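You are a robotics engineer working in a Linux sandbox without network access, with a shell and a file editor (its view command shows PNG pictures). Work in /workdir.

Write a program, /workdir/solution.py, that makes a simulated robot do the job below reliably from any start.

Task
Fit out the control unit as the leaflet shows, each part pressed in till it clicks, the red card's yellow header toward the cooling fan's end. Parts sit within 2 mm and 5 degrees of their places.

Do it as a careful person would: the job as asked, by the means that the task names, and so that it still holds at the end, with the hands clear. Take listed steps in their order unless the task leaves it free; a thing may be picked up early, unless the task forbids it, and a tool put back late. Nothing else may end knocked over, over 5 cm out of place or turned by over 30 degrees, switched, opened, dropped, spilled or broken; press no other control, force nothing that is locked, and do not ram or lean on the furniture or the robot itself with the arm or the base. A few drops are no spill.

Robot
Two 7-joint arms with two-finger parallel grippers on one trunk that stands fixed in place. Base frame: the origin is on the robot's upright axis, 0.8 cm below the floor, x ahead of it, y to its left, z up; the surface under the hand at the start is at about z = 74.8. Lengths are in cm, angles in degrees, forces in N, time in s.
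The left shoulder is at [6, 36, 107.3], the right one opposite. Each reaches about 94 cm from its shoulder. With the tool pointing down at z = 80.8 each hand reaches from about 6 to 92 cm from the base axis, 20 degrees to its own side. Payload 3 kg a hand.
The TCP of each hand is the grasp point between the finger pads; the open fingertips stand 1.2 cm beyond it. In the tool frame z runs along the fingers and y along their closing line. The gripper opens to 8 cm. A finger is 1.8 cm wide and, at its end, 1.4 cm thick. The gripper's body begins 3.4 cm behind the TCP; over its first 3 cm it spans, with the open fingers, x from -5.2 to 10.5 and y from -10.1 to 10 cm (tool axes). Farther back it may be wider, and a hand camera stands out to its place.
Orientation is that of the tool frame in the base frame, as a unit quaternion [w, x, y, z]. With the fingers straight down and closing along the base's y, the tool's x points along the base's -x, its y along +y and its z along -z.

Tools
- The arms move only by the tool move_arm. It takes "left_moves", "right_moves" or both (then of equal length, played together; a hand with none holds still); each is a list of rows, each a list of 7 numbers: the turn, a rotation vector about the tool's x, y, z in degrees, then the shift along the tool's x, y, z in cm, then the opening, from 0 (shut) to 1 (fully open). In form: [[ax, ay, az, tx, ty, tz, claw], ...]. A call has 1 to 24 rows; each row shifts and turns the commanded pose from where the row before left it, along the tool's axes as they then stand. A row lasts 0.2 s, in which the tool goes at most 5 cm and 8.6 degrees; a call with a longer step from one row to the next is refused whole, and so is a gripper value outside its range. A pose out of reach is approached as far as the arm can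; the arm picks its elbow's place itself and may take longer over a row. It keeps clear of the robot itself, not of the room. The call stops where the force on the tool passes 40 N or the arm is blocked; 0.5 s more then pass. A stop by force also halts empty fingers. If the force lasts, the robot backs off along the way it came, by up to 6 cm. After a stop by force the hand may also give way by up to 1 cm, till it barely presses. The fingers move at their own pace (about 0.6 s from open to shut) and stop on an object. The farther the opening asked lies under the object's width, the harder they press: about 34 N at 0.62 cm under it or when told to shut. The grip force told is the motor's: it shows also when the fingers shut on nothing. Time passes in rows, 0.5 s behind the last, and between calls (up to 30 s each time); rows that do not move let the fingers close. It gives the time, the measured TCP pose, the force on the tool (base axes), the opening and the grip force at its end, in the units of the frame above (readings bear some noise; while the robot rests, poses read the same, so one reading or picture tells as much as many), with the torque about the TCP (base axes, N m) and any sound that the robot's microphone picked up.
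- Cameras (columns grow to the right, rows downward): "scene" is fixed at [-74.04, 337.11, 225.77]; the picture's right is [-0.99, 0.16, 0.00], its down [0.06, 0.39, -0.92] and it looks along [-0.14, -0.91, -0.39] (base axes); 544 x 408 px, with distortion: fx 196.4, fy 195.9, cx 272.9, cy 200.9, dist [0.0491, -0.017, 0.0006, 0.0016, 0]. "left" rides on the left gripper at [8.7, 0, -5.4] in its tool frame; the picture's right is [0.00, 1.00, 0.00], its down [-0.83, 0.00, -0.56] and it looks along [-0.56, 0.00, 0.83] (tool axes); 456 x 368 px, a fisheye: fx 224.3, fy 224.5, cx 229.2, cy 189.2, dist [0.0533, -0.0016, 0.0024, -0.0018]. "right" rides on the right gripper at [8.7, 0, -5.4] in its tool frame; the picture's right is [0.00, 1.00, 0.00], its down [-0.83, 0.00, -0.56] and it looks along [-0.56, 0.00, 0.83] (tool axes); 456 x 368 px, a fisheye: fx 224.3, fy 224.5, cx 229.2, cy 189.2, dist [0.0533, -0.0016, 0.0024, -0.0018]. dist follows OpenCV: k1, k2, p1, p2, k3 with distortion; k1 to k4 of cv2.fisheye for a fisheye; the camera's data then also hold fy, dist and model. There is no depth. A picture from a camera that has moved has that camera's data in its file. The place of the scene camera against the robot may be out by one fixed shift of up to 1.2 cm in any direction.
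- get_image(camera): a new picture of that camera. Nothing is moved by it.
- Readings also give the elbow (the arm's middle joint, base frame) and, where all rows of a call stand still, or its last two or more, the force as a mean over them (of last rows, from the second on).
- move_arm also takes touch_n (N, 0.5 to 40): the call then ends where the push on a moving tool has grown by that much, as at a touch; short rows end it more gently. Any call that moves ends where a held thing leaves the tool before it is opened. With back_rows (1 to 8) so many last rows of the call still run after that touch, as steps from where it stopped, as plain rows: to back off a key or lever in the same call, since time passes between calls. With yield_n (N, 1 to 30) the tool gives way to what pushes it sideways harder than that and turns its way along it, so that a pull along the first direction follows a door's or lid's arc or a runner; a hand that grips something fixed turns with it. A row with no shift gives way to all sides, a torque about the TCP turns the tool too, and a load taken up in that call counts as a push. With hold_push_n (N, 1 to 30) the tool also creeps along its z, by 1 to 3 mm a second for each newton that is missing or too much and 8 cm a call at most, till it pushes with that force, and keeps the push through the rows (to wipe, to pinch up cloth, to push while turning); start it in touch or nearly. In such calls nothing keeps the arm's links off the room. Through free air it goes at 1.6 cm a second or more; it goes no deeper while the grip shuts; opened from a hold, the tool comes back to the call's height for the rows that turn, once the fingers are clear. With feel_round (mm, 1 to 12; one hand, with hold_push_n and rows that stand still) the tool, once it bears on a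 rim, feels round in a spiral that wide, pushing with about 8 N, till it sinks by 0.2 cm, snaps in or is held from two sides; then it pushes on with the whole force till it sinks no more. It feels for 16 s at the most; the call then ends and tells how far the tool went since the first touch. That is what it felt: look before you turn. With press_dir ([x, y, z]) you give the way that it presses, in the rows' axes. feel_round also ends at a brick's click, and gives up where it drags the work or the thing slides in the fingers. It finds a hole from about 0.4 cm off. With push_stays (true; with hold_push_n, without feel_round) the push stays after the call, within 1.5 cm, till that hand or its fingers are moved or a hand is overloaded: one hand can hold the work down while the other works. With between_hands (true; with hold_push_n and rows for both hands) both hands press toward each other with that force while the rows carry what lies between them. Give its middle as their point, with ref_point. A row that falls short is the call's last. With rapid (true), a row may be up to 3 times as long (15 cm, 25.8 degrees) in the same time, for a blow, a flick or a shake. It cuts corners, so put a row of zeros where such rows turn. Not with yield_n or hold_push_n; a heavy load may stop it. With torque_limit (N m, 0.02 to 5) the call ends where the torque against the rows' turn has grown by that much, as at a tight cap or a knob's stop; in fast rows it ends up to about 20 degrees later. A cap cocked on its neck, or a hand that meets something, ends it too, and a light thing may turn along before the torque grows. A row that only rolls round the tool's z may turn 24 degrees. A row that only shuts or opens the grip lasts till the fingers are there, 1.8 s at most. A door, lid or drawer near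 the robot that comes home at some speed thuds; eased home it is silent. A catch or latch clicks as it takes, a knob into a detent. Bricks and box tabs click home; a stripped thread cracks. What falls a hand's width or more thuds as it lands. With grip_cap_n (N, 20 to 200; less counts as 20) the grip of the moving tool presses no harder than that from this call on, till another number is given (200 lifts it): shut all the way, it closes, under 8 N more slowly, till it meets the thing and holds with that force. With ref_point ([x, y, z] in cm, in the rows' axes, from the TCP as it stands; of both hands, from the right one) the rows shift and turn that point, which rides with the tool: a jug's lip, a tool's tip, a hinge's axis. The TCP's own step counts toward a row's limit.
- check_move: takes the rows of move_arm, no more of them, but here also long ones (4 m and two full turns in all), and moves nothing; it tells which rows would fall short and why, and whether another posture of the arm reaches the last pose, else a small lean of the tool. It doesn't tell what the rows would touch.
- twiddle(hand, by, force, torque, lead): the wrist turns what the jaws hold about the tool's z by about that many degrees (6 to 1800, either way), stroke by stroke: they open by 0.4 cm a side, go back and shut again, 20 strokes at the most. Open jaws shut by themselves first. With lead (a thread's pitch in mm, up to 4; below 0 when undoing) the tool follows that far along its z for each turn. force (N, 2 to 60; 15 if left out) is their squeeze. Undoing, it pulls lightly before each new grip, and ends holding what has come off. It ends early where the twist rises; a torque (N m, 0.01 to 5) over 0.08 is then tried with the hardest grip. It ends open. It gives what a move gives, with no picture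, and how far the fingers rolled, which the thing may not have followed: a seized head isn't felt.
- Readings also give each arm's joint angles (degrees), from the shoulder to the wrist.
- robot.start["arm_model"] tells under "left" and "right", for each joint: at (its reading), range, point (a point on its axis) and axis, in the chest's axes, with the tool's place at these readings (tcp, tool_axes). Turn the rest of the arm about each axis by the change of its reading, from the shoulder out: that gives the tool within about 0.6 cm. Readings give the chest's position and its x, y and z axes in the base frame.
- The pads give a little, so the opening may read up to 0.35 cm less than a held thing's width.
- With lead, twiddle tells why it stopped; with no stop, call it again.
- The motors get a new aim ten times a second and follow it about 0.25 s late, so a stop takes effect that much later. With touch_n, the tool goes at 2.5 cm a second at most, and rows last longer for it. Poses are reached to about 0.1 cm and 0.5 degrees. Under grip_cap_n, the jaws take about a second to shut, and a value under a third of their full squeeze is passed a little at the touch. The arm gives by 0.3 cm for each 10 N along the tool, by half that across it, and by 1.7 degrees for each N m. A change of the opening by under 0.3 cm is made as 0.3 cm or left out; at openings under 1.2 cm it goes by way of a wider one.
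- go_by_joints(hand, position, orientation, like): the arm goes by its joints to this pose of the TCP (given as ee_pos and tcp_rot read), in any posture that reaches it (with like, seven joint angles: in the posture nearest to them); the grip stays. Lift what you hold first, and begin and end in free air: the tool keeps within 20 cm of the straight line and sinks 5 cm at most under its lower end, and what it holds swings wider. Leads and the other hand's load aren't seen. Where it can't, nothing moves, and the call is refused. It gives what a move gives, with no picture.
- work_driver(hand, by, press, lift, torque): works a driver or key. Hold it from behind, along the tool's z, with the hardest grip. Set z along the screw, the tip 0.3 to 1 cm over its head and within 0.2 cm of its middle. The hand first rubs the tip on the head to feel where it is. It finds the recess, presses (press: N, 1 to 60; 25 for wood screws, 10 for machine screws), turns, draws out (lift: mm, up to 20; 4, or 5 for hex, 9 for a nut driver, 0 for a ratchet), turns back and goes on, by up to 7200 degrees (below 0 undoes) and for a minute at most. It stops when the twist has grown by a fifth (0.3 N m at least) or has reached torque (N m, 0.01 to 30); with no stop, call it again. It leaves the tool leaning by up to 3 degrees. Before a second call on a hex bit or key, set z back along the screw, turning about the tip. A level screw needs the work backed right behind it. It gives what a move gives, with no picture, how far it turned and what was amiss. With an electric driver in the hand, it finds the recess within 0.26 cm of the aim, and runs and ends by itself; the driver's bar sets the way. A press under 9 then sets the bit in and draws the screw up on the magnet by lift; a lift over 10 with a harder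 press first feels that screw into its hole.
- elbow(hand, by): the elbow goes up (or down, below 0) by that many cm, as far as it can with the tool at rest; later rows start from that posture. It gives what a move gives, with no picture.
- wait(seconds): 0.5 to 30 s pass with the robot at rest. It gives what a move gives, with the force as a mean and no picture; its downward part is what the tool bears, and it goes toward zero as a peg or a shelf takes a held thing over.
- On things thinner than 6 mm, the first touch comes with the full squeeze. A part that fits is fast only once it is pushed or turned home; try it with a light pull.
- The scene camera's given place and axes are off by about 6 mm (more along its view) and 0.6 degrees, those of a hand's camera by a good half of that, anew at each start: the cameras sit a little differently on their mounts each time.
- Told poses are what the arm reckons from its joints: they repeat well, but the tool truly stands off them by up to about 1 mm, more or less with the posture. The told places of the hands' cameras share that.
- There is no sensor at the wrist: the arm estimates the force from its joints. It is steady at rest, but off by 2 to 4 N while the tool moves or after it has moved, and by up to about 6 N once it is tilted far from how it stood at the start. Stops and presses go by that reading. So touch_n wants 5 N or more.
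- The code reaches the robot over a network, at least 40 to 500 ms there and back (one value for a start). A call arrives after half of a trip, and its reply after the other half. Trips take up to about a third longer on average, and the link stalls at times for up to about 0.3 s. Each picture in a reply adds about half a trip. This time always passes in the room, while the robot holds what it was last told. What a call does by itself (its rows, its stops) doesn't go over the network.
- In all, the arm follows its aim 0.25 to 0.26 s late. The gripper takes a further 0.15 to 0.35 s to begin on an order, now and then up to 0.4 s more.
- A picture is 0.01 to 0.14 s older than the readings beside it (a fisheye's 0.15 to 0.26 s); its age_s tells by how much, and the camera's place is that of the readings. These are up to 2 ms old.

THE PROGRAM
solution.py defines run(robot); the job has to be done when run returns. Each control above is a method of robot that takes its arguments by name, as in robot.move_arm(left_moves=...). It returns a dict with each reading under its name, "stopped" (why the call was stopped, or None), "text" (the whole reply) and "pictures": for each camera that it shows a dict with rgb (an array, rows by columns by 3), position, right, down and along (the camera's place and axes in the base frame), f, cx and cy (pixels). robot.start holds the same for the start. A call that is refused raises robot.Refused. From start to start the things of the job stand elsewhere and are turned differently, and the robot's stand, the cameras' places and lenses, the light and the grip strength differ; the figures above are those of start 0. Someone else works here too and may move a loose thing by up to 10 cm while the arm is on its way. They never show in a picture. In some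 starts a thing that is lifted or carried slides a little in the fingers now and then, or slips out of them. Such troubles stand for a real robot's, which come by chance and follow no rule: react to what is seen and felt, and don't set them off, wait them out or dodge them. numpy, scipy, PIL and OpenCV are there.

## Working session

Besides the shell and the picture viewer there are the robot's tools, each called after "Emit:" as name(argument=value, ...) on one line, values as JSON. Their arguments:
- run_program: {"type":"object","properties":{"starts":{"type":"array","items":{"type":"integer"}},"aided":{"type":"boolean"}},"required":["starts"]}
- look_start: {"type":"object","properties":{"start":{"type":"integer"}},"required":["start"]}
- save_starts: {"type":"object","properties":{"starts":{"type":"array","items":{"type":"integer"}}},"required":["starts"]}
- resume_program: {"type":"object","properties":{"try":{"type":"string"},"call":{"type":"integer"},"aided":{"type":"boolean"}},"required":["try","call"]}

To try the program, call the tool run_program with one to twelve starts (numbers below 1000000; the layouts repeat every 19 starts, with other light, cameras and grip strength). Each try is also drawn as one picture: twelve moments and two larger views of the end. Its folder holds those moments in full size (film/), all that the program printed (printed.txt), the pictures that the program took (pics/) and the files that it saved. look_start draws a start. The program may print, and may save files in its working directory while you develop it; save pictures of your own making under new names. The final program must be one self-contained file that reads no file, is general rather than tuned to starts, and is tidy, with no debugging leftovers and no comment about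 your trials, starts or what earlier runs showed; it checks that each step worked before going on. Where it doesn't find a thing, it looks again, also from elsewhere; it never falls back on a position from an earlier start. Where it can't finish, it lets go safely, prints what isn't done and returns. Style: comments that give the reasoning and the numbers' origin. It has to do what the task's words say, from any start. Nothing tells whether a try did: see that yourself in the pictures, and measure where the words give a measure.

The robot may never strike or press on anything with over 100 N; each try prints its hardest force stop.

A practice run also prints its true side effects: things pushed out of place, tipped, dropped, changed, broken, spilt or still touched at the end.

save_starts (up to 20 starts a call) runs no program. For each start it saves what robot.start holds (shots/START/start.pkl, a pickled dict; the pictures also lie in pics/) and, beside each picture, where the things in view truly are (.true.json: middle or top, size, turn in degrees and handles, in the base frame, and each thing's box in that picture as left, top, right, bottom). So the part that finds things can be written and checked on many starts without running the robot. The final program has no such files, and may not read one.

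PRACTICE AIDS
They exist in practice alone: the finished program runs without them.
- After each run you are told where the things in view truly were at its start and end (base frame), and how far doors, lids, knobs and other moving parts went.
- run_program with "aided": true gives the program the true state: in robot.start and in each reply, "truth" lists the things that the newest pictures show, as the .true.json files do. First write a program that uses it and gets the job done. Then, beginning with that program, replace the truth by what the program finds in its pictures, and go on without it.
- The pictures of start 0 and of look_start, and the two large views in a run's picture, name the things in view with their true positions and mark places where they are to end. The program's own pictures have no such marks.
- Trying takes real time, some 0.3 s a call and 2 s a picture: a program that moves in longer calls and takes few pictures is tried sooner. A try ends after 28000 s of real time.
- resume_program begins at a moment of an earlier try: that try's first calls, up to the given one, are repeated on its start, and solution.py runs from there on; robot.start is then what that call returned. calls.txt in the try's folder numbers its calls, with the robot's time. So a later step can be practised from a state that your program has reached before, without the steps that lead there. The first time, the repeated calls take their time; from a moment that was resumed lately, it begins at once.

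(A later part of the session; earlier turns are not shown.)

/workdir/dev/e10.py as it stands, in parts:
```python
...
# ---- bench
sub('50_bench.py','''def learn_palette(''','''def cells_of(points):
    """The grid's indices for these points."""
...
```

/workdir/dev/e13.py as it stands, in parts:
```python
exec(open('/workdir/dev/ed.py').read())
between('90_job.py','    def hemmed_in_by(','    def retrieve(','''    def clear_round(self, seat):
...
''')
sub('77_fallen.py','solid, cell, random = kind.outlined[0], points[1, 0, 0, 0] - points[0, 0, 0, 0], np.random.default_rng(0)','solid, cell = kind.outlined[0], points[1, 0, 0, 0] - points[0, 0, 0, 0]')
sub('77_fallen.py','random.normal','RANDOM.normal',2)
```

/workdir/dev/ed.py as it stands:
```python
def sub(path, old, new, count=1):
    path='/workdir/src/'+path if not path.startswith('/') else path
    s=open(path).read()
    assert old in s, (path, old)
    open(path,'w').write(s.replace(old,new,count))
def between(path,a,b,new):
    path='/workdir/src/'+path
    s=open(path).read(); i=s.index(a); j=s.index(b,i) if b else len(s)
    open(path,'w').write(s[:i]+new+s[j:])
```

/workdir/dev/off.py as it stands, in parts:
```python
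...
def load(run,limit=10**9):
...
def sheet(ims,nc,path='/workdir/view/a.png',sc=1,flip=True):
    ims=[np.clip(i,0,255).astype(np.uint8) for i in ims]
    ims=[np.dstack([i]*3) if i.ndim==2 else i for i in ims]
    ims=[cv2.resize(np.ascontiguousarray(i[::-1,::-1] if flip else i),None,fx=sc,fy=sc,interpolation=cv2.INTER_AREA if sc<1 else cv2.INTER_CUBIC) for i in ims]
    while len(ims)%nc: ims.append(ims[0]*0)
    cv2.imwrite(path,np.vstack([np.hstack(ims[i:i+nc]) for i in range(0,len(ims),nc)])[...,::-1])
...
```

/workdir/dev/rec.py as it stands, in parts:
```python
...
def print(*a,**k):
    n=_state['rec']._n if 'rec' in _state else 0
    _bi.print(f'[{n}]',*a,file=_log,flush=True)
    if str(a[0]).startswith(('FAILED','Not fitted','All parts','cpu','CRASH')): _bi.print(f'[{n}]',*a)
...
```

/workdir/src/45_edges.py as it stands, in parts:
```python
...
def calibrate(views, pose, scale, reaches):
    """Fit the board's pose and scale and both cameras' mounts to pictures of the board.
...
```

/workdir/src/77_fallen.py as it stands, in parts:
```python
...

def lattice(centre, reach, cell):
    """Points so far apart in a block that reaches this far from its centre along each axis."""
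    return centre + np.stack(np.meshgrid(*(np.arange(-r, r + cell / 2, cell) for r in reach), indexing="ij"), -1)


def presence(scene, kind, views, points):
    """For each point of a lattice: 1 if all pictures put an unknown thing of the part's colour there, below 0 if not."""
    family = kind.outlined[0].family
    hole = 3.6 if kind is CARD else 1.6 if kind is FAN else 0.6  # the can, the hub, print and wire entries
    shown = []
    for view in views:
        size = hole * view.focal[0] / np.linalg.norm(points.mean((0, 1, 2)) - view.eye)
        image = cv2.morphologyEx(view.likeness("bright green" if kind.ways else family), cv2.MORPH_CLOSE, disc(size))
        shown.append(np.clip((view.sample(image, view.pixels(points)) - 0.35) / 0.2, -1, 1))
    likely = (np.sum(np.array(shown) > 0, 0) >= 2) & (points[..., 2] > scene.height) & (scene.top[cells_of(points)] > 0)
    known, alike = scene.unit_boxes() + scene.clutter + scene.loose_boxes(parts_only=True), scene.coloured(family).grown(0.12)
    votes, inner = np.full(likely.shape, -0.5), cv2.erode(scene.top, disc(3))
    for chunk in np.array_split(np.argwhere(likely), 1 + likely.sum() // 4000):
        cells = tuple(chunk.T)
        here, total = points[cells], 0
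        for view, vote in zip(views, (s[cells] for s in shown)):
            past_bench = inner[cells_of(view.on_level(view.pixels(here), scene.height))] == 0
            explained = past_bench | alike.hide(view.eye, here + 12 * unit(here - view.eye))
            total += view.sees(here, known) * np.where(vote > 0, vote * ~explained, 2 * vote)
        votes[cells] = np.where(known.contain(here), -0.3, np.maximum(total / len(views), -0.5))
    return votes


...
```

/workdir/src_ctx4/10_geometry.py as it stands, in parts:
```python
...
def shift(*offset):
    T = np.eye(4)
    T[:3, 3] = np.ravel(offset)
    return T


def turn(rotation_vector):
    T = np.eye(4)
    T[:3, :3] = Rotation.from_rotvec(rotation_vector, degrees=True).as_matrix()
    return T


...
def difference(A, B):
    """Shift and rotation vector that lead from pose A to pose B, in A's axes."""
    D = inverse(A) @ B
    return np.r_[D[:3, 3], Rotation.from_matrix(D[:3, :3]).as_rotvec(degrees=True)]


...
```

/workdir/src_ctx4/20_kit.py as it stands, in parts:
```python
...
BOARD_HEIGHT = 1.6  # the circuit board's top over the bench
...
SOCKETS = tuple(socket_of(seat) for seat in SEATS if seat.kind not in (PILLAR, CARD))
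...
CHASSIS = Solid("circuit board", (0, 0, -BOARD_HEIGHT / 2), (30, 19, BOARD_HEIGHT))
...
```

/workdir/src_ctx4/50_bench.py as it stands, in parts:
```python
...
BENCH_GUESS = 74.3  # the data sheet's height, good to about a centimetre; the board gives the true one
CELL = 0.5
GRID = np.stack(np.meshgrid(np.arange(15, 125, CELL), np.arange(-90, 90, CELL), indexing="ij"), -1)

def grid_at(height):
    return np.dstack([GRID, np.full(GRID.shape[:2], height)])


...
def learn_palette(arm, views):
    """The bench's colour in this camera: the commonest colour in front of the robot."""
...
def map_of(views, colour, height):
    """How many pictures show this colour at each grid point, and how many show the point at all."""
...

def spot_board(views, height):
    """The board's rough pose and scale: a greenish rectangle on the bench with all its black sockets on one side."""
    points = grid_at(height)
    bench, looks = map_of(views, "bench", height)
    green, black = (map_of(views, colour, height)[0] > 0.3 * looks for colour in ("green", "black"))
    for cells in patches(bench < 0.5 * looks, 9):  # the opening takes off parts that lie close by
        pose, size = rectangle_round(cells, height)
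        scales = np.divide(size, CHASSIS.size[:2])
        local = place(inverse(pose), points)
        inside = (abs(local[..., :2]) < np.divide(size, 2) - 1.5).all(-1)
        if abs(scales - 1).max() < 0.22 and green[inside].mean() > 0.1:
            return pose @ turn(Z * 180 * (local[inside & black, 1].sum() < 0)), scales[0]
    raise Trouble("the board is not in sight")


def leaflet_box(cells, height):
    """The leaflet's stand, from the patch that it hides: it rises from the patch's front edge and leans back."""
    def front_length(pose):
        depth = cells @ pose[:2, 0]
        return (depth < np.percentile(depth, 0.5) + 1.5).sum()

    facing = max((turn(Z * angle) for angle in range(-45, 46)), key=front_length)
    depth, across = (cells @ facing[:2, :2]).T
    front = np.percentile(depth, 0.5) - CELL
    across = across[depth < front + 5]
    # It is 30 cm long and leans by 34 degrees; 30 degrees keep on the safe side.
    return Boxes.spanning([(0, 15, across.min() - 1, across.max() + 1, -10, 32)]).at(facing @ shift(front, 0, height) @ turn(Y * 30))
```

```bash
cd /workdir && cat src/80_plan.py src/85_handle.py
```

```text
# ------------------------------------------------------------------- planning

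PLAY = 0.6  # between each finger and a part that it passes; less will do in a tight place
RUN_UP = 11  # the hands meet and part along their fingers, from beyond each other's bulk
PAD_POINTS = np.array(list(itertools.product(np.linspace(-PAD, PAD, 9), [0], np.linspace(-0.4, FINGERTIP, 9))))
AXES = [sign * axis for axis in (X, Y, Z) for sign in (1, -1)]
SQUARE_TURNS = [frame(x, z) for x, z in itertools.product(AXES, AXES) if x @ z == 0]


@dataclass(eq=False)
class Grasp:
    pose: np.ndarray  # of the tool, in the part's frame
    width: float
    cost: float = 0.0

    def hand(self, play=PLAY):
        return padded_hand(self.width + 2 * play)


@dataclass(eq=False)
class Hold:
    """An arm that has a part in a grasp, with the part in a certain pose."""
    arm: Arm
    grasp: Grasp
    part: np.ndarray
    play: float = PLAY
    cost: float = 0.0

    @property
    def tool(self):
        return self.part @ self.grasp.pose


@dataclass
class Route:
    first: Hold
    last: Hold
    meeting: np.ndarray  # the part's pose as it passes from hand to hand; None if one hand keeps it
    cost: float
    to_seat: bool = False


def grasps_of(kind, scale):
    """The ways to take a part between the pads, from any side, straight or leaning about the closing line.

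    From the top the pads go as far down as the socket allows. From elsewhere they leave that much
    of the top free for the other hand, and stop 0.2 cm short of the far face, which lies on the bench.
    """
    half, hold = scale * np.array(kind.size) / 2, scale * kind.hold
    below_top = np.clip(half[2] - hold - 0.3, 0.9 - half[2], 0.85)
    grasps = []
    for square, lean in itertools.product(SQUARE_TURNS, (0, 15, -15, 30, -30, 43)):
        across, closing, approach = square[:3, :3].T
        if kind is CARD and (approach[2] >= 0 or not closing[1]):
            continue
        pose = square @ turn(Y * lean)
        pad = place(pose, PAD_POINTS)
        depth = hold - half[2] if approach[2] < 0 else below_top if approach[2] else min(half @ abs(approach) - 0.2, 0.85)
        origin = approach * (depth - (pad @ approach).max())
        if across[2]:
            origin += Z * (below_top - pad[:, 2].max())
        else:  # the middle of what the pads cover lies on the part's axis, so that a push does not tip it
            origin -= across * (pad[(pad + origin) @ approach > -half @ abs(approach)] @ across).mean()
        middle, width = span_of(kind, scale, closing)
        grasps.append(Grasp(shift(origin + middle * closing) @ pose, width, (abs(lean) / 20) ** 1.5 + 2 * abs(closing[2])))
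    return grasps


def span_of(kind, scale, closing):
    """The middle and the width of what the pads meet when they close along this line."""
    ends = np.vstack([solid.vertices(scale) for solid in kind.solids[:1 if kind is CARD else None]]) @ closing
    return (ends.max() + ends.min()) / 2, np.ptp(ends)


def squared(kind, closing):
    """The line of a part along which the pads come to bear when they close roughly along this one."""
    return max([*AXES, unit(closing * (1, 1, 0))] if kind is PILLAR else AXES, key=lambda axis: closing @ axis)


def turned_square(kind, pose, axis):
    """A part's pose, turned as little as can be till it could bear on a plane that is square to this axis."""
    line = axis @ pose[:3, :3]
    return pose @ turn(Rotation.align_vectors([line], [squared(kind, line)])[0].as_rotvec(degrees=True))


def covered(kind, scale, pose):
    """The points of the pads that bear on a part, with the tool in this pose of the part's frame."""
    pad = place(pose, PAD_POINTS)
    return pad[(abs(pad) < scale * np.array(kind.size) / 2).all(1)]


def makeshift_grasps(thing, scale, count):
    """Grasps from above that are askew, shallow or off the middle, for where the proper ones have no room."""
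    kind, grasps = thing.kind, []
    half = scale * np.array(kind.size) / 2
    for yaw, roll, lean, aside, depth in RANDOM.uniform(-1, 1, (count, 5)) * (180, 22, 42, 1, 1):
        pose = inverse(thing.pose) @ turn(Z * yaw) @ TOOL_DOWN @ turn((roll, lean, 0))
        across, closing, approach = pose[:3, :3].T
        square = squared(kind, closing)
        skew = np.degrees(np.arccos(min(square @ closing, 1)))
        if skew > 30 or (kind is CARD and not square[1]):
            continue
        middle, width = span_of(kind, scale, closing)
        tip = np.interp(depth, (-1, 1), (0.5 - half @ abs(approach), 0.5))
        pose[:3, 3] = middle * closing + aside * (half @ abs(across)) * across + (tip - FINGERTIP) * approach
        share = len(covered(kind, scale, pose)) / len(PAD_POINTS)
        if share > 0.15 and (kind is not PILLAR or tip > 0.15):  # a round thing has to be held past its middle
            grasps.append(Grasp(pose, width, (skew / 12) ** 2 + abs(lean) / 30 + 10 * max(0.45 - share, 0) + 2 * aside ** 2))
    return grasps


def free_spots(body, thing, ends):
    """Places on the bench with much room round them that both hands reach, on the way between these ends; the best first."""
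    scene = body.scene
    spots = np.array([shift(x, y, scene.height) for x, y in WAYPOINTS])
    room = np.minimum(Boxes([np.eye(4)], [(0.1, 0.1, 6)]).at(spots).gap(scene.obstacles(but=thing), 8), scene.inset(WAYPOINTS))
    stretch = np.max([np.linalg.norm(WAYPOINTS - arm.shoulder[:2], axis=1) for arm in body.arms], 0) - REACH
    hazard = sum(np.minimum(scene.safest_ways(np.vstack([end[:2], WAYPOINTS]))[0][1:], 1000) for end in ends)
    chosen = []
    for i in np.argsort(0.03 * hazard + 0.3 * np.maximum(stretch + 8, 0) - room):
        if room[i] > 3 and len(chosen) < 7 and all(distance(spots[i], spot)[0] > 6 for spot in chosen):
            chosen.append(spots[i])
    return chosen


class Planner:
    """Finds a way for one part from where it is, on the bench or in this arm's hand, toward its seat."""

    def __init__(self, body, thing, seat=None, arm=None):
        self.body, self.scene, self.thing, self.seat, self.arm = body, body.scene, thing, seat, arm
        self.pose = arm.pose @ thing.pose if arm else thing.pose
        self.grasps = grasps_of(thing.kind, self.scene.scale)
        self.obstacles = self.scene.obstacles(but=thing)

    @cached_property
    def spots(self):
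        return free_spots(self.body, self.thing, [self.pose[:3, 3]] + ([self.seat_poses()[0, :3, 3]] if self.seat else []))

    def holds(self, grasps, poses, costs=0.0):
        """Each way to hold the part in one of these poses, with the hand coming straight from above."""
        found = []
        for grasp, (pose, cost) in itertools.product(grasps, zip(poses, np.broadcast_to(costs, len(poses)))):
            tool = pose @ grasp.pose
            for play in (PLAY, 0.25) if tool[2, 2] < -0.7 else ():
                hand = grasp.hand(play)
                hover = self.body.hover(hand + self.thing.boxes.at(inverse(grasp.pose)), raised(tool, 3))
                gaps = hand.at(np.linspace(tool, hover, 5)).gap(self.obstacles, 1.0)
                gap = min(gaps.min(), gaps[-1] - 0.3, hand[6:].at(tool).lowest() - self.scene.height)
                if min(gap, hand.at(tool).lowest() - self.scene.height) > 0.03:
                    tight = 3 * max(0.6 - gap, 0) + 6 * (PLAY - play)
                    found.append((Hold(None, grasp, pose, play, cost + grasp.cost + tight), tool, hover))
                    break
        holds = []
        for arm in self.body.arms if found else ():
            strains = arm.kinematics.solve(np.array([f[1:] for f in found]).reshape(-1, 4, 4))[1].reshape(-1, 2).max(1)
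            holds += [replace(hold, arm=arm, cost=hold.cost + s) for (hold, _, _), s in zip(found, strains) if np.isfinite(s)]
        return holds

    def seat_poses(self):
        return self.scene.board @ seated_pose(self.seat, self.scene.scale) @ np.array(symmetries(self.seat.kind))

    def bench_poses(self, turns, over=0.2):
        """Poses of the part, turned in these ways, so high over the free spots, and their costs: the flatter the better."""
        turns = np.array(turns)
        turns[:, 2, 3] += over - self.thing.boxes.at(turns).lowest()
        poses = np.array([spot @ t for spot in self.spots for t in turns]).reshape(-1, 4, 4)
        costs = np.add.outer(0.5 * np.arange(len(self.spots)), turns[:, 2, 3] + 3 * (turns[:, 2, 2] < -0.5)).ravel()
        free = self.thing.boxes.at(poses).gap(self.obstacles) > 1.5
        return poses[free], costs[free]

    def can_pass(self, giving, taking):
        """Whether the taking hand can come and the giving hand can leave without touching the other."""
        def along(grasp):
            return grasp.pose @ np.array([shift(0, 0, -back) for back in (0, 0.5, 1, 2, 4, 7)])

        return min(a.hand().at(along(a)).gap((b.hand() + b.hand(0)).at(b.pose), 0.5).min()
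                   for a, b in ((giving, taking), (taking, giving))) > 0.02

    def meeting(self, first, last):
        """The best pose for the part to pass from hand to hand, low over a free spot, and its cost.

        The hands lean toward each other by equal amounts, each from its own side.
        """
        giving, taking = first.grasp.pose[:3, 2], last.grasp.pose[:3, 2]
        down = giving + taking if giving @ taking > -0.95 else first.grasp.pose[:3, 0]
        level = frame(-first.arm.sign * Y, -Z) @ inverse(frame(giving - taking, down))
        ways = list(itertools.product(enumerate(self.spots[:5]), (0, 25, -25, 50, -50), (0, 25, -25, 90, -90, 180)))
        poses = np.array([spot @ turn(Z * heading) @ turn(Y * roll) @ level for (_, spot), heading, roll in ways])
        hands = first.grasp.hand().at(first.grasp.pose) + last.grasp.hand().at(last.grasp.pose)
        poses = self.body.hover(hands + self.thing.boxes, poses)
        cost = np.array([0.5 * rank + abs(heading) / 25 + min(abs(roll), 50) / 25 for (rank, _), heading, roll in ways])
        cost[self.body.clearance(hands, poses, self.obstacles) < ROOM] = np.inf
        for hold, back in itertools.product((first, last), (0, RUN_UP)):
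            tools = poses @ hold.grasp.pose @ shift(0, 0, -back)
            cost[tools[:, 2, 2] > 0.1] = np.inf
            if np.isfinite(cost).any():
                cost[np.isfinite(cost)] += hold.arm.kinematics.solve(tools[np.isfinite(cost)])[1] / 2
        return poses[cost.argmin()], cost.min()

    def connect(self, firsts, lasts):
        """The cheapest route from one of the first holds to one of the last, or None."""
        best, meetings = None, {}
        for first, last in sorted(itertools.product(firsts, lasts), key=lambda pair: pair[0].cost + pair[1].cost):
            meeting, cost = None, first.cost + last.cost
            if best and best.cost <= cost:
                break
            if first.arm is not last.arm and first.grasp is not last.grasp and self.spots:
                pair = first, last.grasp
                if pair not in meetings:
                    meetings[pair] = self.meeting(first, last) if self.can_pass(first.grasp, last.grasp) else (None, np.inf)
                meeting, cost = meetings[pair][0], cost + meetings[pair][1]
            elif first.arm is not last.arm or first.grasp is not last.grasp:
                continue
            if cost < (best.cost if best else np.inf):
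                best = Route(first, last, meeting, cost)
        return best

    def can_press(self, grasp):
        """Whether the pads have enough of the part, so near its axis that a push does not tip it."""
        bearing = covered(self.thing.kind, self.scene.scale, grasp.pose)
        return len(bearing) >= 10 and np.linalg.norm(bearing.mean(0)[:2]) < 0.4

    def routes_to_seat(self, firsts):
        """The route to the seat and, for a part that lies, one to stand it up: then any grasp by its top can be had."""
        grasps = self.grasps + [hold.grasp for hold in firsts if self.arm and self.can_press(hold.grasp)]
        route = self.connect(firsts, self.holds(grasps, self.seat_poses()))
        yield route and replace(route, to_seat=True)
        lying = [hold for hold in firsts if hold.grasp.pose[2, 2] > -0.7]
        if lying:
            yield self.connect(lying, self.holds(self.grasps, *self.bench_poses([np.eye(4), turn(Z * 90)])))

    def routes_aside(self, firsts):
        """Routes that lay the part on a face or, failing that, let it go with the fingertips on the bench."""
        for square, first in itertools.product((True, False), sorted(firsts, key=lambda hold: hold.cost)[:8]):
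            pose = TOOL_DOWN @ inverse(first.grasp.pose)
            pose, over = (turned_square(self.thing.kind, pose, Z), 0.2) if square else (pose, 1.5)
            turns = [turn(Z * yaw) @ pose for yaw in range(0, 360, 60)]
            yield self.connect([first], self.holds([first.grasp], *self.bench_poses(turns, over)))

    def routes(self):
        if self.arm:
            firsts = [Hold(self.arm, Grasp(inverse(self.thing.pose), self.arm.opening), self.pose)]
        else:
            firsts = self.holds(self.grasps, [self.pose])
        if self.seat and firsts:
            yield from self.routes_to_seat(firsts)
        yield from self.routes_aside(firsts)
        for count in () if self.arm else (4000, 16000):
            yield from self.routes_aside(self.holds(makeshift_grasps(self.thing, self.scene.scale, count), [self.pose]))

    def route(self):
        """The way to the seat; with no seat or no way there, to a free spot, where the part can be taken anew."""
        return next(filter(None, self.routes()), None)


# ------------------------------------------------------------- handling parts

TOUCH = 8    # N; the force reading is off by up to 4 N in motion
PRESS = 30   # N; push fits take up to 25 N


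def close_on(arm, kind, scale, grasp):
    """Shut the fingers; tells whether they hold something as wide as the part. The pads give by up to 0.35 cm."""
    opening = arm.opening
    arm.grip(0)
    if span_of(kind, scale, squared(kind, grasp.pose[:3, 1]))[1] - 0.38 < arm.opening < grasp.width + 0.22:
        return True
    print("   close_on", round(arm.opening, 2), round(grasp.width, 2))  # DEV
    arm.grip(opening)
    return False


def release(arm, play=PLAY):
    arm.grip(arm.opening + 2 * play)
    thing, arm.load = arm.load, None
    return thing


def take_load(scene, arm, thing, pose):
    """Note that the arm now holds the thing that was in this pose; the pads have centred it and turned it square."""
    pose = turned_square(thing.kind, inverse(arm.pose) @ pose, Y)
    pose[1, 3] = -span_of(thing.kind, scene.scale, pose[1, :3])[0]
    arm.load = replace(thing, pose=pose)


def fit_load(scene, view):
    """See how the held part sits in the fingers; tells whether it has slid. It can only move in the pads' plane."""
    load, bare = view.arm.load, copy(view)
    bare.held = Boxes()

    def fit(start, doubt, reaches):
        leeway = leeway_along(start[:3, :3], (doubt, 0.03, doubt), (0.3, 2, 0.3))
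        pose, agreed = fit_pose([bare], load.kind.outlined, scene.scale, view.tool @ start, leeway, reaches)
        return inverse(view.tool) @ pose, agreed

    expected = load.pose
    pose, agreed = fit(expected, 0.1, (4, 3, 2))
    first = agreed  # DEV
    if agreed < 0.75:  # start anew from up to 1.2 cm away, across the camera's line of sight and along it
        sight = unit(expected[:3, 3] - CAMERA[:3, 3])
        starts = [shift(across * np.cross(sight, Y) + along * sight) @ expected
                  for across in np.arange(-1.2, 1.3, 0.3) for along in (-0.7, 0, 0.7)]
        other, better = max((fit(start, 0.4, (4, 2)) for start in starts), key=lambda result: result[1])
        if better > max(agreed + 0.2, 0.55):
            pose, agreed = other, better
    if agreed > 0.4:
        load.pose = pose
    print("   load", view.arm.side, round(first, 2), round(agreed, 2), np.round(pose[:3, 3] - expected[:3, 3], 2), np.round(difference(np.eye(4), pose @ inverse(expected))[3:], 1))  # DEV
    return distance(expected, load.pose)[0] > 0.25


def pick(body, hold, thing):
    """Take a part up, after a last look at it from right above."""
    scene, arm, grasp, name = body.scene, hold.arm, hold.grasp, thing.kind.name
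    body.travel(arm, body.hover(grasp.hand(), raised(hold.tool, 3)), opening=grasp.width + 2 * hold.play)
    view = arm.look()
    thing.pose, agreed = refit(scene, thing, [view] + thing.views * (thing.kind is CARD), (5, 3, 2))
    print("   pick", arm.side, round(agreed, 2), np.round(difference(hold.part, thing.pose), 2), round(hold.cost, 1))  # DEV
    if agreed < 0.35 or (distance(hold.part, thing.pose) > (0.7, 10)).any():
        raise Trouble(f"the {name} is no longer where it was")
    goal = thing.pose @ grasp.pose
    arm.move(body.hover(grasp.hand(), raised(goal, 3)))
    if not arm.move(goal, step=0.5, touch_n=TOUCH) and distance(arm.pose, goal)[0] > 0.5:
        raise Trouble(f"the hand touched something on its way down to the {name}")
    if not close_on(arm, thing.kind, scene.scale, grasp):
        raise Trouble(f"the fingers missed the {name}")
    scene.things.remove(thing)
    take_load(scene, arm, thing, thing.pose)
    body.rise(arm)
    fit_load(scene, arm.look())


def hand_over(body, route):
    """Pass the part to the other hand."""
    giver, taker, grasp = route.first.arm, route.last.arm, route.last.grasp
    kind = giver.load.kind
    body.travel(giver, route.meeting @ route.first.grasp.pose)
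    goal = giver.pose @ giver.load.pose @ grasp.pose
    body.travel(taker, goal @ shift(0, 0, -RUN_UP), meeting=True, opening=grasp.width + 2 * PLAY)
    taken = (taker.move(goal @ shift(0, 0, -3), step=3) and taker.move(goal, step=0.5, touch_n=TOUCH)
             and close_on(taker, kind, body.scene.scale, grasp))
    if taken:
        part = giver.pose @ giver.load.pose
        take_load(body.scene, taker, release(giver), part)
    leaver = giver if taken else taker
    leaver.move(leaver.aim @ shift(0, 0, -RUN_UP), step=3)
    body.park(leaver)
    if not taken:
        raise Trouble(f"the {taker.side} hand could not take the {kind.name} over")


def put_down(body, hold):
    """Set the part down on a free spot, after a look that it is still free."""
    scene, arm = body.scene, hold.arm
    body.travel(arm, body.hover(arm.boxes(), hold.tool))
    view = arm.look()
    if fit_load(scene, view):
        return
    reach = max(arm.load.kind.outlined[0].size) / 2 + 1.5
    spot = shift(*hold.part[:2, 3], scene.height)
    points = place(spot, [(*(r * bearing), 0) for bearing in BEARINGS for r in (reach / 3, 2 * reach / 3, reach)])
    if (view.sample(view.likeness("bench"), view.pixels(points))[view.sees(points)] < 0.2).sum() > 6:
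        scene.things.append(Thing(None, spot, Boxes([np.eye(4)], [(reach, reach, 6)]), {}))
        return
    if arm.move(raised(hold.tool, 1.0), step=0.5, touch_n=TOUCH):
        arm.move(raised(arm.aim, scene.height - arm.boxes().at(arm.aim).lowest() - 0.6), step=0.12, touch_n=5)
    pose = arm.pose @ arm.load.pose
    scene.things.append(replace(release(arm, hold.play), pose=pose))
    body.rise(arm)


def sight_board(scene, view):
    """The board's pose as this picture shows it. What is off in this arm's posture is off alike for its tool."""
    board, agreed = fit_pose([view], LANDMARKS, scene.scale, scene.board, leeway_along(np.eye(3), (0.5, 0.5, 0.1), (0, 0, 1)),
                             (5, 3, 2), scene.fitted_boxes().at(scene.board))
    print("   board", round(agreed, 2), np.round(difference(scene.board, board), 2))  # DEV
    if agreed < 0.5:
        raise Trouble("the board is no longer where it was")
    scene.board = raised(board, scene.board[2, 3] - board[2, 3])
    return board


def press_in(arm, home, entry):
    """Lower the part to its seat and press it home; tells whether it clicked there."""
    def height():
        return arm.pose[2, 3] - home[2, 3]

    def press(**options):
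        arm.stay(4, hold_push_n=PRESS, press_dir=(-arm.aim[2, :3]).tolist(), **options)
        print("   press", options, round(height(), 2), arm.link.clicks - clicks, np.round(difference(home, arm.pose)[:2], 2), arm.reading("ft_force"))  # DEV

    clicks = arm.link.clicks
    if not arm.move(raised(home, entry + 0.7), step=0.5, touch_n=TOUCH):
        return False
    arm.move(raised(home, -0.5), step=0.15, touch_n=6)
    print("   touch", round(height(), 2), arm.link.clicks - clicks, np.round(difference(home, arm.pose), 2))  # DEV
    if arm.link.clicks == clicks and height() < 0.55 * entry:  # it has gone in and rests on the catch
        press()
    if arm.link.clicks == clicks and height() < entry + 0.4:
        press(feel_round=4)
    if arm.link.clicks == clicks and height() < 0.55 * entry:
        press()
    return arm.link.clicks > clicks


def insert(body, hold, seat):
    """Line the part up with its seat by sight and press it in, unless it has slid so that the plan is void."""
    scene, arm = body.scene, hold.arm
    on_board = inverse(scene.board) @ hold.part
    body.travel(arm, body.hover(arm.boxes(), hold.tool))
    for _ in range(2):
        view = arm.look()
        if fit_load(scene, view):
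            return
        home = sight_board(scene, view) @ on_board @ inverse(arm.load.pose)
        arm.move(body.hover(arm.boxes(), home))
        if press_in(arm, home, scene.scale * seat.entry):
            release(arm, hold.play)
            scene.fitted.append(seat)
            body.rise(arm)
            return
        body.rise(arm)
    raise Trouble(f"the {seat.kind.name} did not click in")
```

```bash
cd /workdir && cat src/90_job.py; cat dev/off.py dev/t39.py dev/lg.sh dev/ed.py
```

```text
# -------------------------------------------------------------------- the job

class Job:
    """Takes each part to its seat, one step at a time, and starts afresh from any step that goes wrong."""

    def __init__(self, robot):
        self.scene = Scene()
        self.body = Body(robot, self.scene)
        self.surveys = self.searches = 0
        self.tried = []      # where the present part was looked at
        self.ruled_out = []  # where it seemed to be, but was not
        self.fell = None     # where it last slipped

    def holder(self):
        """The arm that has a part in its fingers, if any."""
        for arm in self.body.arms:
            arm.check_load()
        return next((arm for arm in self.body.arms if arm.load), None)

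    def tries(self, thing):
        return sum(np.linalg.norm(thing.pose[:2, 3] - spot) < 2 for spot in self.tried)

    def find(self, kind):
        """A part of this kind, examined, or None. Of several, those not tried yet come first, then the likeliest."""
        def doubt(thing):
            at_edge = self.scene.inset([thing.pose[:3, 3]])[0] < 1.5  # it may be a bit of the floor
            return thing.misfits[kind] + at_edge + self.tries(thing)

        for _ in range(4):
            candidates = [thing for thing in self.scene.things if thing.kind is kind and self.tries(thing) < 3]
            if not candidates:
                break
            likeliest = min(candidates, key=doubt)
            self.tried.append(likeliest.pose[:2, 3])
            thing = examine(self.body, likeliest)
            if thing:
                return thing
        return None

    def carry_on(self, arm, seat=None):
        """Bring the part in this hand a step nearer to its seat or, without one, to a free spot on the bench."""
        route = Planner(self.body, arm.load, seat, arm).route()
        if not route:
            raise Trouble(f"there is nowhere to put the {arm.load.kind.name}")
        print("   route", route.first.arm.side, route.last.arm.side, route.to_seat, round(route.cost, 1), self.body.link.reply["time"])  # DEV
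        if route.meeting is not None:
            hand_over(self.body, route)
        elif route.to_seat:
            insert(self.body, route.last, seat)
        else:
            put_down(self.body, route.last)
            self.tried = []

    def empty_hands(self):
        for _ in range(6):
            if not self.holder():
                return
            self.carry_on(self.holder())
        raise Trouble("no spot on the bench is free")

    def take_up(self, thing, seat=None):
        """Pick a part up for its seat or else move it to a free spot; tells whether a hand could get at it."""
        route = thing and Planner(self.body, thing, seat).route()
        if route:
            pick(self.body, route.first, thing)
            if not route.to_seat and route.meeting is None:
                self.empty_hands()
        return bool(route)

    def fetch(self, thing, seat=None):
        """Take a part up or, if it is hemmed in, move a neighbour of it away."""
        if not self.take_up(thing, seat):
            near = {t: distance(t.pose, thing.pose)[0] for t in self.scene.things if t.kind and t is not thing}
            if not any(self.take_up(examine(self.body, t)) for t in sorted(near, key=near.get) if near[t] < 8):
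                raise Trouble(f"no hand can get at the {thing.kind.name}")

    def clear_round(self, seat):
        """Move the parts away that lie so near the board that no hand could take them properly once this seat is filled."""
        scene = self.scene
        # The margin covers the error of a place that was only seen from afar.
        added = boxes_of(seat.kind.solids, scene.scale).at(scene.board @ seated_pose(seat, scene.scale)).grown(0.4)
        wanted = [s.kind for s in SEATS if s not in scene.fitted and s != seat]

        def hemmed_in(thing):
            planner = Planner(self.body, thing)
            planner.obstacles += added
            poses = [thing.pose] if thing.views else lookalike_poses(thing.kind, thing.pose)
            return not all(planner.holds(planner.grasps, [pose]) for pose in poses)

        for thing in [t for t in scene.things if t.kind in wanted and t.boxes.at(t.pose).gap(added, 12) < 12 and hemmed_in(t)]:
            thing = examine(self.body, thing)
            if thing and hemmed_in(thing):
                self.take_up(thing)

    def retrieve(self, kind):
        """Look for a part that has just fallen. Unless it lies in the open, bring it there."""
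        centre = np.r_[self.fell[:2], self.scene.height + 2]
        known = [thing.pose for thing in self.scene.things if thing.kind is kind]
        views = look_round(self.body, kind, centre, 4, far=True)
        self.scene.note(views)
        if not any(t.kind is kind and all(distance(t.pose, pose)[0] > 1.5 for pose in known) for t in self.scene.things):
            self.fetch(locate(self.body, kind, centre, views, self.ruled_out))

    def search(self, kind):
        """Look for a part that cannot be had in the usual way, each time round another likely place."""
        scene = self.scene
        places = [self.fell] if self.fell is not None else []
        places += [t.pose[:3, 3] for t in scene.things if t.kind in (kind, None) and kind in t.misfits]
        places += list(place(scene.board, [(-10, 0, 0), (10, 0, 0)]))
        centre = np.r_[places[self.searches % len(places)][:2], scene.height + 2]
        self.searches += 1
        views = look_round(self.body, kind, centre, 4, far=True)
        scene.things = [thing for thing in scene.things if thing.kind is not kind]
        self.fetch(locate(self.body, kind, centre, views, self.ruled_out))

    def take_stock(self):
        """Put down what is held and look the whole bench over, each time from other places."""
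        self.empty_hands()
        self.surveys += 1
        survey(self.body, (-4, 0, 4)[self.surveys % 3])

    def advance(self, seat):
        """Take steps toward filling this seat till it is filled or something goes wrong."""
        surveys = self.surveys
        for _ in range(12):
            if seat in self.scene.fitted:
                return
            if self.holder():
                self.carry_on(self.holder(), seat)
            elif thing := self.find(seat.kind):
                self.fetch(thing, seat)
            elif surveys == self.surveys:
                self.take_stock()
            else:
                self.search(seat.kind)

    def fill(self, seat):
        """Get a part into this seat; tells whether that was done."""
        self.tried, self.ruled_out, self.fell, self.searches = [], [], None, 0
        recover = None if self.scene.calibrated else self.take_stock
        for attempt in range(10):
            try:
                if recover:
                    recover()
                if attempt < 4:  # after that, the part that is due matters more
                    self.clear_round(seat)
                self.advance(seat)
            except Slip as slip:
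                print(f"Looking for it: {slip}.")
                self.fell, recover = slip.point, partial(self.retrieve, slip.kind)
            except Trouble as trouble:
                print(f"Looking again: {trouble}.")
                recover = self.take_stock
            if seat in self.scene.fitted:
                return True
        return False

    def finish(self):
        """Let go safely and take the hands away."""
        for step in (self.empty_hands, *(partial(self.body.park, arm) for arm in self.body.arms)):
            try:
                step()
            except Trouble as trouble:
                print(f"At the end: {trouble}.")


def run(robot):
    job = Job(robot)
    for seat in SEATS:
        if not job.fill(seat):
            break
        print(f"The {seat.kind.name} is in.")
    job.finish()
    missing = [seat.kind.name for seat in SEATS if seat not in job.scene.fitted]
    print("Not fitted: " + ", ".join(missing) if missing else "All parts are fitted.")


"""offline helpers: load src modules, replay recorded pictures as Views"""
import glob, pickle, sys, time, json, os
for _f in sorted(glob.glob('/workdir/src/*.py')): exec(compile(open(_f).read(),_f,'exec'))
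np.set_printoptions(precision=2,suppress=True,linewidth=170)
def records(run):
    for k in ['']+list(range(1,99)):
        if not os.path.exists(f'/workdir/runs/{run}/rec{k}.pkl'): return
        f=open(f'/workdir/runs/{run}/rec{k}.pkl','rb')
        while True:
            try: x=pickle.load(f)
            except (EOFError,pickle.UnpicklingError): break
            yield x
_View_init=View.__init__
def _vi(self,picture,arm):
    if isinstance(picture['rgb'],bytes): picture=dict(picture,rgb=cv2.imdecode(np.frombuffer(picture['rgb'],np.uint8),1))
    _View_init(self,picture,arm)
View.__init__=_vi
class FakeRobot:
    class Refused(Exception): pass
    def __init__(s,start): s.start=start
def load(run,limit=10**9):
    rs=records(run); start=next(rs)[2]; link=Link(FakeRobot(start)); arms={h:Arm(link,h) for h in('left','right')}; views=[]; truth={}
    for i,(n,k,r) in enumerate(rs):
        if isinstance(r,str): continue
        for t in r.get('truth',[]): truth[(t['name'],tuple(t['centre']))]=t
        if n=='get_image':
            v=View(r['pictures'][k['camera']],arms[k['camera']]); v.index=i+1; views.append(v)
            if len(views)>=limit: break
        elif n!='check_move': link.reply=r
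    return link,arms,views,list(truth.values())
def sheet(ims,nc,path='/workdir/view/a.png',sc=1,flip=True):
    ims=[np.clip(i,0,255).astype(np.uint8) for i in ims]
    ims=[np.dstack([i]*3) if i.ndim==2 else i for i in ims]
    ims=[cv2.resize(np.ascontiguousarray(i[::-1,::-1] if flip else i),None,fx=sc,fy=sc,interpolation=cv2.INTER_AREA if sc<1 else cv2.INTER_CUBIC) for i in ims]
    while len(ims)%nc: ims.append(ims[0]*0)
    cv2.imwrite(path,np.vstack([np.hstack(ims[i:i+nc]) for i in range(0,len(ims),nc)])[...,::-1])
def masks(v):
    out=v.rgb*0+110
    for c,col in(('white',(255,255,255)),('black',(0,0,0)),('warm',(255,120,0)),('blue',(0,0,255)),('green',(0,200,0))): out[v.likeness(c)>.5]=col
    return out
def crop(v,im,p,r=24,sc=4):
    u=v.pixels(np.array(p,float)); return cv2.resize(cv2.getRectSubPix(np.clip(im,0,255).astype(np.uint8),(2*r,2*r),(round(float(u[0]))-.5,round(float(u[1]))-.5)),None,fx=sc,fy=sc,interpolation=cv2.INTER_NEAREST)
exec(open('/workdir/dev/off.py').read())
link,arms,views,truth=load(sys.argv[1],8)
for a in arms.values(): learn_palette(a,views[:8]); print(a.palette)
sheet([v.rgb for v in views[:4]]+[np.clip(v.likeness('bench'),0,1)*255 for v in views[:4]],4,sc=.7)
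#!/bin/bash
# lg.sh run [from to] : condensed log
grep -vE "\]    (examine|route|board|touch|press|swing|pick [a-z]+ (0\.[6-9]|1)|load [a-z]+ (0\.[5-9]|1))|HEARD|Looking for it|REFUSED go_by" /workdir/runs/$1/log.txt | awk -v a=${2:-0} -v b=${3:-99999} '{n=substr($1,2)+0} n>=a&&n<=b' | uniq | sed -e 's/STOP stopped.*held thing left.*/SLIP/; s/Looking again: //; s/terminal block/blk/; s/board pillar/pillar/; s/  */ /g; s/\[[0-9]*\] The .* is in\./ok/; s/\[ /[/g' | cut -c1-110 | tr '\n' '|'; echo
def sub(path, old, new, count=1):
    path='/workdir/src/'+path if not path.startswith('/') else path
    s=open(path).read()
    assert old in s, (path, old)
    open(path,'w').write(s.replace(old,new,count))
def between(path,a,b,new):
    path='/workdir/src/'+path
    s=open(path).read(); i=s.index(a); j=s.index(b,i) if b else len(s)
    open(path,'w').write(s[:i]+new+s[j:])
```

```bash
cd /workdir && ls runs | tr '\n' ' '; echo; for r in runs/*; do [ -f $r/rec.pkl ] && echo -n "$(basename $r) "; done; echo; ls runs/016_start24; du -sh runs; cat dev/rec.py; cat dev/cal.py; cat dev/state.py
```

```text
002_start1 003_start0 004_start0 005_start0 006_start0 007_start0 008_start0 009_start0 009_start1 009_start10 009_start11 009_start2 009_start3 009_start4 009_start5 009_start6 009_start7 009_start8 009_start9 010_start1 011_start0 011_start10 011_start11 011_start2 011_start3 011_start4 011_start7 011_start8 012_start0 013_start0 013_start5 013_start6 013_start9 014_start13 014_start16 014_start4 014_start7 015_start20 015_start21 015_start22 015_start29 016_start23 016_start24 016_start25 016_start26 016_start27 016_start28 016_start30 016_start31 
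009_start0 009_start1 009_start10 009_start11 009_start2 009_start3 009_start4 009_start5 009_start6 009_start7 009_start8 009_start9 010_start1 011_start0 011_start10 011_start11 011_start2 011_start3 011_start4 011_start7 011_start8 013_start0 014_start13 014_start16 014_start4 014_start7 015_start20 015_start21 015_start22 015_start29 016_start23 016_start24 016_start25 016_start26 016_start27 016_start28 016_start30 016_start31 
calls.txt
film
film.png
log.txt
pics
printed.txt
rec.pkl
rec1.pkl
rec2.pkl
rec3.pkl
rec4.pkl
rec5.pkl
rec6.pkl
rec7.pkl
rec8.pkl
rec9.pkl
solution.py
2.5G	runs
# DEV: record all calls
import pickle as _pk, time as _tm, builtins as _bi, traceback as _tb
_log=open('log.txt','w'); _state={'shown':0}
def print(*a,**k):
    n=_state['rec']._n if 'rec' in _state else 0
    _bi.print(f'[{n}]',*a,file=_log,flush=True)
    if str(a[0]).startswith(('FAILED','Not fitted','All parts','cpu','CRASH')): _bi.print(f'[{n}]',*a)
class _Rec:
    def __init__(s,r):
        s._r=r; s.start=r.start; s.Refused=r.Refused; s._k=0; s._f=open('rec.pkl','wb'); s._n=0; _state['rec']=s; s._put(('start',{},r.start))
    def _put(s,x):
        if s._f.tell()>35e6: s._f.close(); s._k+=1; s._f=open(f'rec{s._k}.pkl','wb')
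        _pk.dump(x,s._f); s._f.flush()
    def __getattr__(s,n):
        def f(**k):
            s._n+=1
            try: out=getattr(s._r,n)(**k)
            except s._r.Refused as e:
                s._put((n,k,str(e))); print('REFUSED',n,str(e)[:200]); raise
            keep=out
            if n=='get_image' and 'job' in _state:
                j=_state['job']; sc=j.scene; a=[a for a in j.body.arms if a.side==k['camera']][0]
                pics={c:dict(p,rgb=cv2.imencode('.png',np.asarray(p['rgb'],np.uint8))[1].tobytes()) for c,p in out['pictures'].items()}
                keep=dict(out,pictures=pics,dev=dict(mount=np.array(a.mount),palette=a.palette,board=sc.board,scale=sc.scale,fitted=[SEATS.index(x) for x in sc.fitted],
                    load=a.load and (KINDS.index(a.load.kind),a.load.pose),things=[(t.kind and KINDS.index(t.kind),t.pose,t.boxes.halves) for t in sc.things],
                    outline=sc.outline,clutter=(sc.clutter.poses,sc.clutter.halves)))
            s._put((n,k,keep))
            if out.get('heard') and out['heard']!='snap': print('HEARD',out['heard'])
            if out.get('stopped') and not k.get('touch_n') and not k.get('hold_push_n'): print('STOP',out['stopped'][:90])
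            return out
        return f
_init=Job.__init__
def _hook(self,robot):
    _init(self,robot); _state['job']=self
Job.__init__=_hook
_run=run
def run(robot):
    t=_tm.process_time()
    try: _run(_Rec(robot))
    except Exception: print('CRASH',_tb.format_exc()[-900:])
    print('cpu',round(_tm.process_time()-t),'time',_state['job'].body.link.reply['time'])
exec(open('/workdir/dev/off.py').read())
import functools
RUNS=['010_start1']+[f'011_start{s}' for s in (0,2,3,4,7,8,10,11)]
def calibrated(run,fresh=False):
    link,arms,views,truth=load(run)
    for a in arms.values(): learn_palette(a,views[:8])
    sc=Scene(); f=f'/workdir/runs/{run}/cal.pkl'
    if os.path.exists(f) and not fresh: sc.board,sc.scale,arms['left'].mount,arms['right'].mount=pickle.load(open(f,'rb'))
    else:
        pose,k=spot_board(views[:8],BENCH_GUESS+1.5)
        near=[v for v in views[:8] if np.linalg.norm(v.eye[:2]-pose[:2,3])<42]
        pose,k,ag=calibrate(near,pose,k,(6,5,4,3))
        sc.board,sc.scale,ag=calibrate(near+views[8:20],pose,k,(6,4,3,2,2))
        pickle.dump((sc.board,sc.scale,arms['left'].mount,arms['right'].mount),open(f,'wb'))
    sc.map_bench(views[:8])
    return sc,arms,views,truth
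NAMES={'plug-in relay':'relay','cartridge fuse':'fuse','two-way':'2-way','three-way':'3-way','four-way':'4-way','five-way':'5-way','encoder':'encoder','cooling':'fan','pillar':'pillar','logic':'card'}
def short(t): return next((v for k,v in NAMES.items() if k in t['name']),None)
def true_top(t):
    n=short(t); a=t['yaw']+(180 if n in('relay','fuse','encoder') else -90 if 'way' in n else 0)
    return place(turn(Z*a),X) if t['tilt']>45 else Z
exec(open('/workdir/dev/pics.py').read().split("if __name__")[0])
def state_at(run,idx):
    """Body+scene at the last get_image <= idx"""
    rs=records(run); start=next(rs)[2]; last=None; reply=start
    for i,(n,k,r) in enumerate(rs,1):
        if i>idx: break
        if isinstance(r,str): continue
        if n=='get_image': last=i
        else: reply=r
    v=list(dev_views(run,[last]))[0]
    body=Body(FakeRobot(start),v.scene); body.link.reply=reply
    for a in body.arms:
        a.aim=a.pose; a.claw=a.opening/8
        if a.side==v.arm.side: a.load=v.arm.load; a.mount=v.arm.mount; a.palette=v.arm.palette; arm=a
    return body,arm,v
```

```bash
cd /workdir && cp -r src src_ctx5 && cat > dev/t40.py <<'E'
exec(open('/workdir/dev/off.py').read())
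ims=[]
for run in sys.argv[1:]:
    link,arms,views,truth=load(run,8)
    for a in arms.values(): learn_palette(a,views[:8])
    h=BENCH_GUESS+BOARD_HEIGHT
    for c in ('bench','green','black','white'):
        hits,looks=map_of(views,c,h); ims.append((hits/np.maximum(looks,1)*255)[20:170,60:300])
sheet(ims,4,sc=1.5)
E
python3 dev/t40.py 016_start24 016_start25 015_start20
```

```text
(no output)
```

View /workdir/view/a.png

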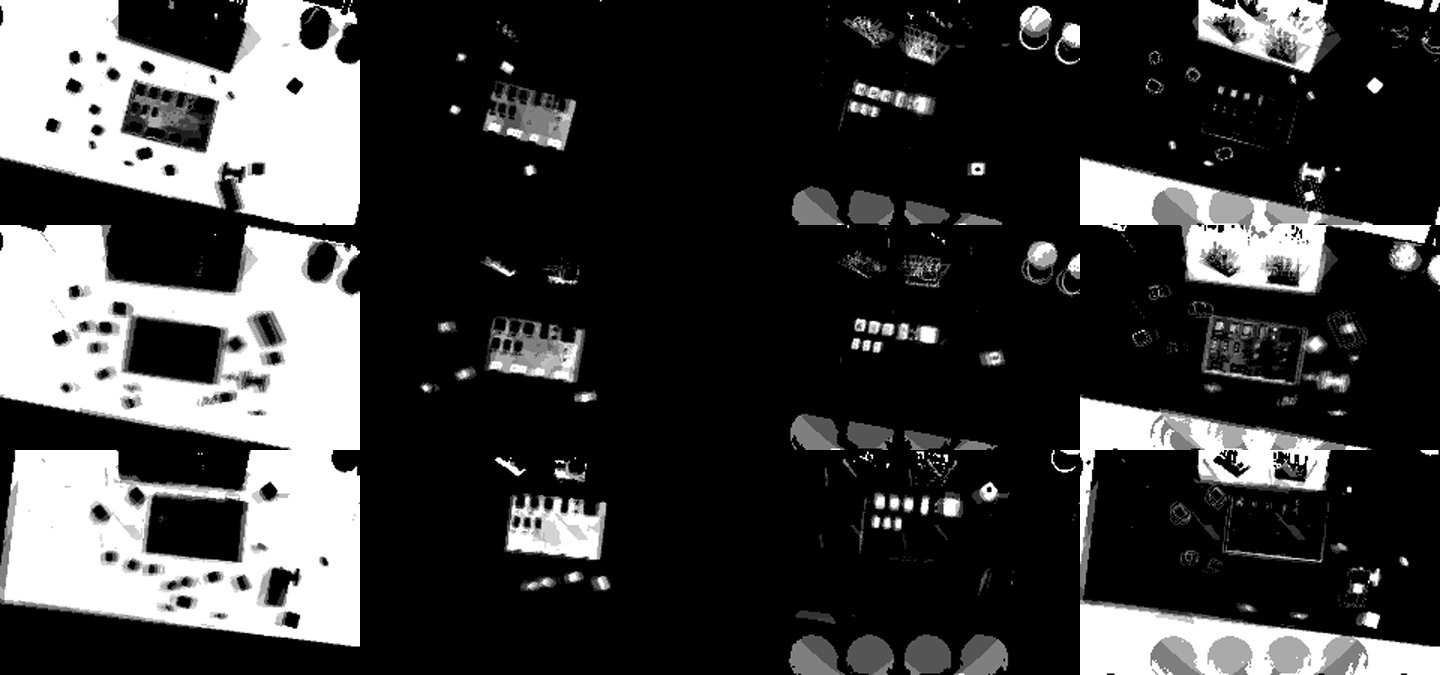

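```bash
cd /workdir && cat > /tmp/e.py <<'E'
exec(open('/workdir/dev/ed.py').read())
between('50_bench.py','def spot_board','def leaflet_box','''def spot_board(views, height, scales):
    """The board's rough pose and scale: where its pattern of black and green sockets, with bench all round, fits the maps best."""
    maps = np.float32(np.dstack([hits / np.maximum(looks, 1) for hits, looks in
                                 (map_of(views, colour, height) for colour in ("bench", "black", "green"))]))
    window = lattice(0, (22, 22, 0), CELL)[:, :, 0, :2]

    def area(solids, margin=0.0):
        """The cells that these solids cover, with weights that add up to one."""
        inside = np.any([(abs(window - s.middle[:2]) < np.divide(s.size[:2], 2) + margin).all(-1) for s in solids], 0)
        return inside / inside.sum()

    black, green = (area([s for s in SOCKETS if s.family == family]) for family in ("black", "green"))
    pattern = np.float32(np.dstack([4 * (area([CHASSIS], 1.5) - area([CHASSIS])), black - area([CHASSIS]), (green - black) / 2]))
    matches = []
    for yaw, scale in itertools.product(range(0, 360, 3), scales):
        turned = cv2.warpAffine(pattern, cv2.getRotationMatrix2D((22 / CELL,) * 2, yaw, scale), pattern.shape[:2])
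        _, score, _, corner = cv2.minMaxLoc(cv2.matchTemplate(maps, turned, cv2.TM_CCORR))
        matches.append((score / scale ** 2, corner, yaw, scale))
    score, corner, yaw, scale = max(matches)
    print("   spot", round(score, 2), yaw, scale)  # DEV
    return shift(*GRID[corner[::-1]] + 22, height) @ turn(Z * yaw), scale


''')
sub('50_bench.py','''def grid_at(height):''','''def lattice(centre, reach, cell):
    """Points so far apart in a block that reaches this far from its centre along each axis."""
    return centre + np.stack(np.meshgrid(*(np.arange(-r, r + cell / 2, cell) for r in reach), indexing="ij"), -1)


def grid_at(height):''')
between('77_fallen.py','def lattice','def presence','')
E
python3 /tmp/e.py; cat > dev/t41.py <<'E'
exec(open('/workdir/dev/off.py').read())
for run in sys.argv[1:]:
    link,arms,views,truth=load(run,8)
    for a in arms.values(): learn_palette(a,views[:8])
    t=time.time(); board,k=spot_board(views,BENCH_GUESS+BOARD_HEIGHT,np.arange(0.88,1.13,0.04)); t=time.time()-t
    near = sorted(views, key=lambda view: np.linalg.norm(view.eye - board[:3, 3]))[:5]
    b,s,ag=calibrate(near, board, k, (6, 5, 4, 3))
    print(run,round(t,1),difference(board,b)[[0,1,2,5]],round(s-k,3),round(ag,2))
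E
python3 dev/t41.py $(ls runs | grep -E '^(009|014|015|016)') | paste - -
```

```text
   spot 1.7 81 1.12	009_start0 5.6 [-0.39  0.36  0.73 -0.6 ] -0.049 0.85
   spot 1.77 264 1.12	009_start1 5.4 [-0.28  0.12 -1.3  -0.54] -0.035 0.95
   spot 1.81 270 1.0	009_start10 5.4 [-0.12  0.05 -1.12  0.78] -0.041 0.91
   spot 1.89 288 1.08	009_start11 5.3 [ 0.23  0.32 -1.16  1.3 ] -0.012 0.89
   spot 1.75 84 1.0	009_start2 5.0 [-0.39 -0.18 -1.2   1.1 ] -0.036 0.9
   spot 1.76 273 1.0	009_start3 5.0 [ 0.05  0.35 -1.51 -1.  ] -0.007 0.94
   spot 1.54 282 1.12	009_start4 5.1 [-0.04 -0.39  0.15  0.03] -0.044 0.9
   spot 1.72 255 1.0	009_start5 5.3 [ 0.55  0.31 -0.23  0.52] -0.025 0.89
   spot 1.75 261 1.04	009_start6 5.1 [ 0.39  0.44 -0.74  0.24] -0.007 0.93
   spot 1.78 264 1.04	009_start7 5.1 [-0.01  0.68 -1.75 -0.24] -0.034 0.83
   spot 1.73 279 1.0	009_start8 5.2 [ 0.18  0.09 -0.03  1.01] -0.02 0.91
   spot 1.54 81 1.0	009_start9 5.2 [0.1  0.1  0.47 0.28] -0.061 0.91
   spot 1.76 282 1.08	014_start13 5.2 [-0.22 -0.09 -0.33  0.28] -0.041 0.91
   spot 1.75 267 1.0	014_start16 5.2 [ 0.05  0.18 -1.09 -0.87] -0.033 0.9
   spot 1.53 282 1.12	014_start4 5.3 [-0.14 -0.54  0.39  0.1 ] -0.045 0.9
   spot 1.74 264 1.04	014_start7 5.1 [ 0.03  0.67 -1.52 -0.26] -0.037 0.84
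   spot 1.73 264 1.12	015_start20 4.9 [-0.12 -0.07 -0.87 -0.59] -0.037 0.94
   spot 1.7 84 1.0	015_start21 4.9 [-0.48 -0.11 -0.46  1.08] -0.043 0.89
   spot 1.79 273 1.0	015_start22 4.9 [-0.12  0.08 -0.83 -0.94] -0.008 0.91
   spot 1.66 270 1.0	015_start29 5.1 [-0.12  0.34 -0.68  0.76] -0.046 0.92
   spot 1.61 282 1.12	016_start23 5.1 [-0.18 -0.33  0.39  0.06] -0.047 0.86
   spot 1.6 255 1.0	016_start24 5.2 [0.08 0.01 0.26 0.56] -0.031 0.89
   spot 1.76 261 1.08	016_start25 5.2 [-0.19  0.3  -0.87  0.29] -0.046 0.93
   spot 1.79 264 1.04	016_start26 5.3 [ 0.22  0.12 -1.69 -0.22] -0.036 0.86
   spot 1.7 279 1.0	016_start27 5.3 [ 0.08  0.04 -0.21  1.19] -0.022 0.9
   spot 1.66 81 0.9600000000000001	016_start28 5.3 [-0.29 -0.28  0.48  0.24] -0.021 0.87
   spot 1.75 291 1.08	016_start30 5.4 [ 0.39 -0.23 -1.08 -1.63] -0.015 0.91
   spot 1.82 111 1.0	016_start31 5.4 [-0.4   0.2   0.01  0.07] -0.031 0.8
```

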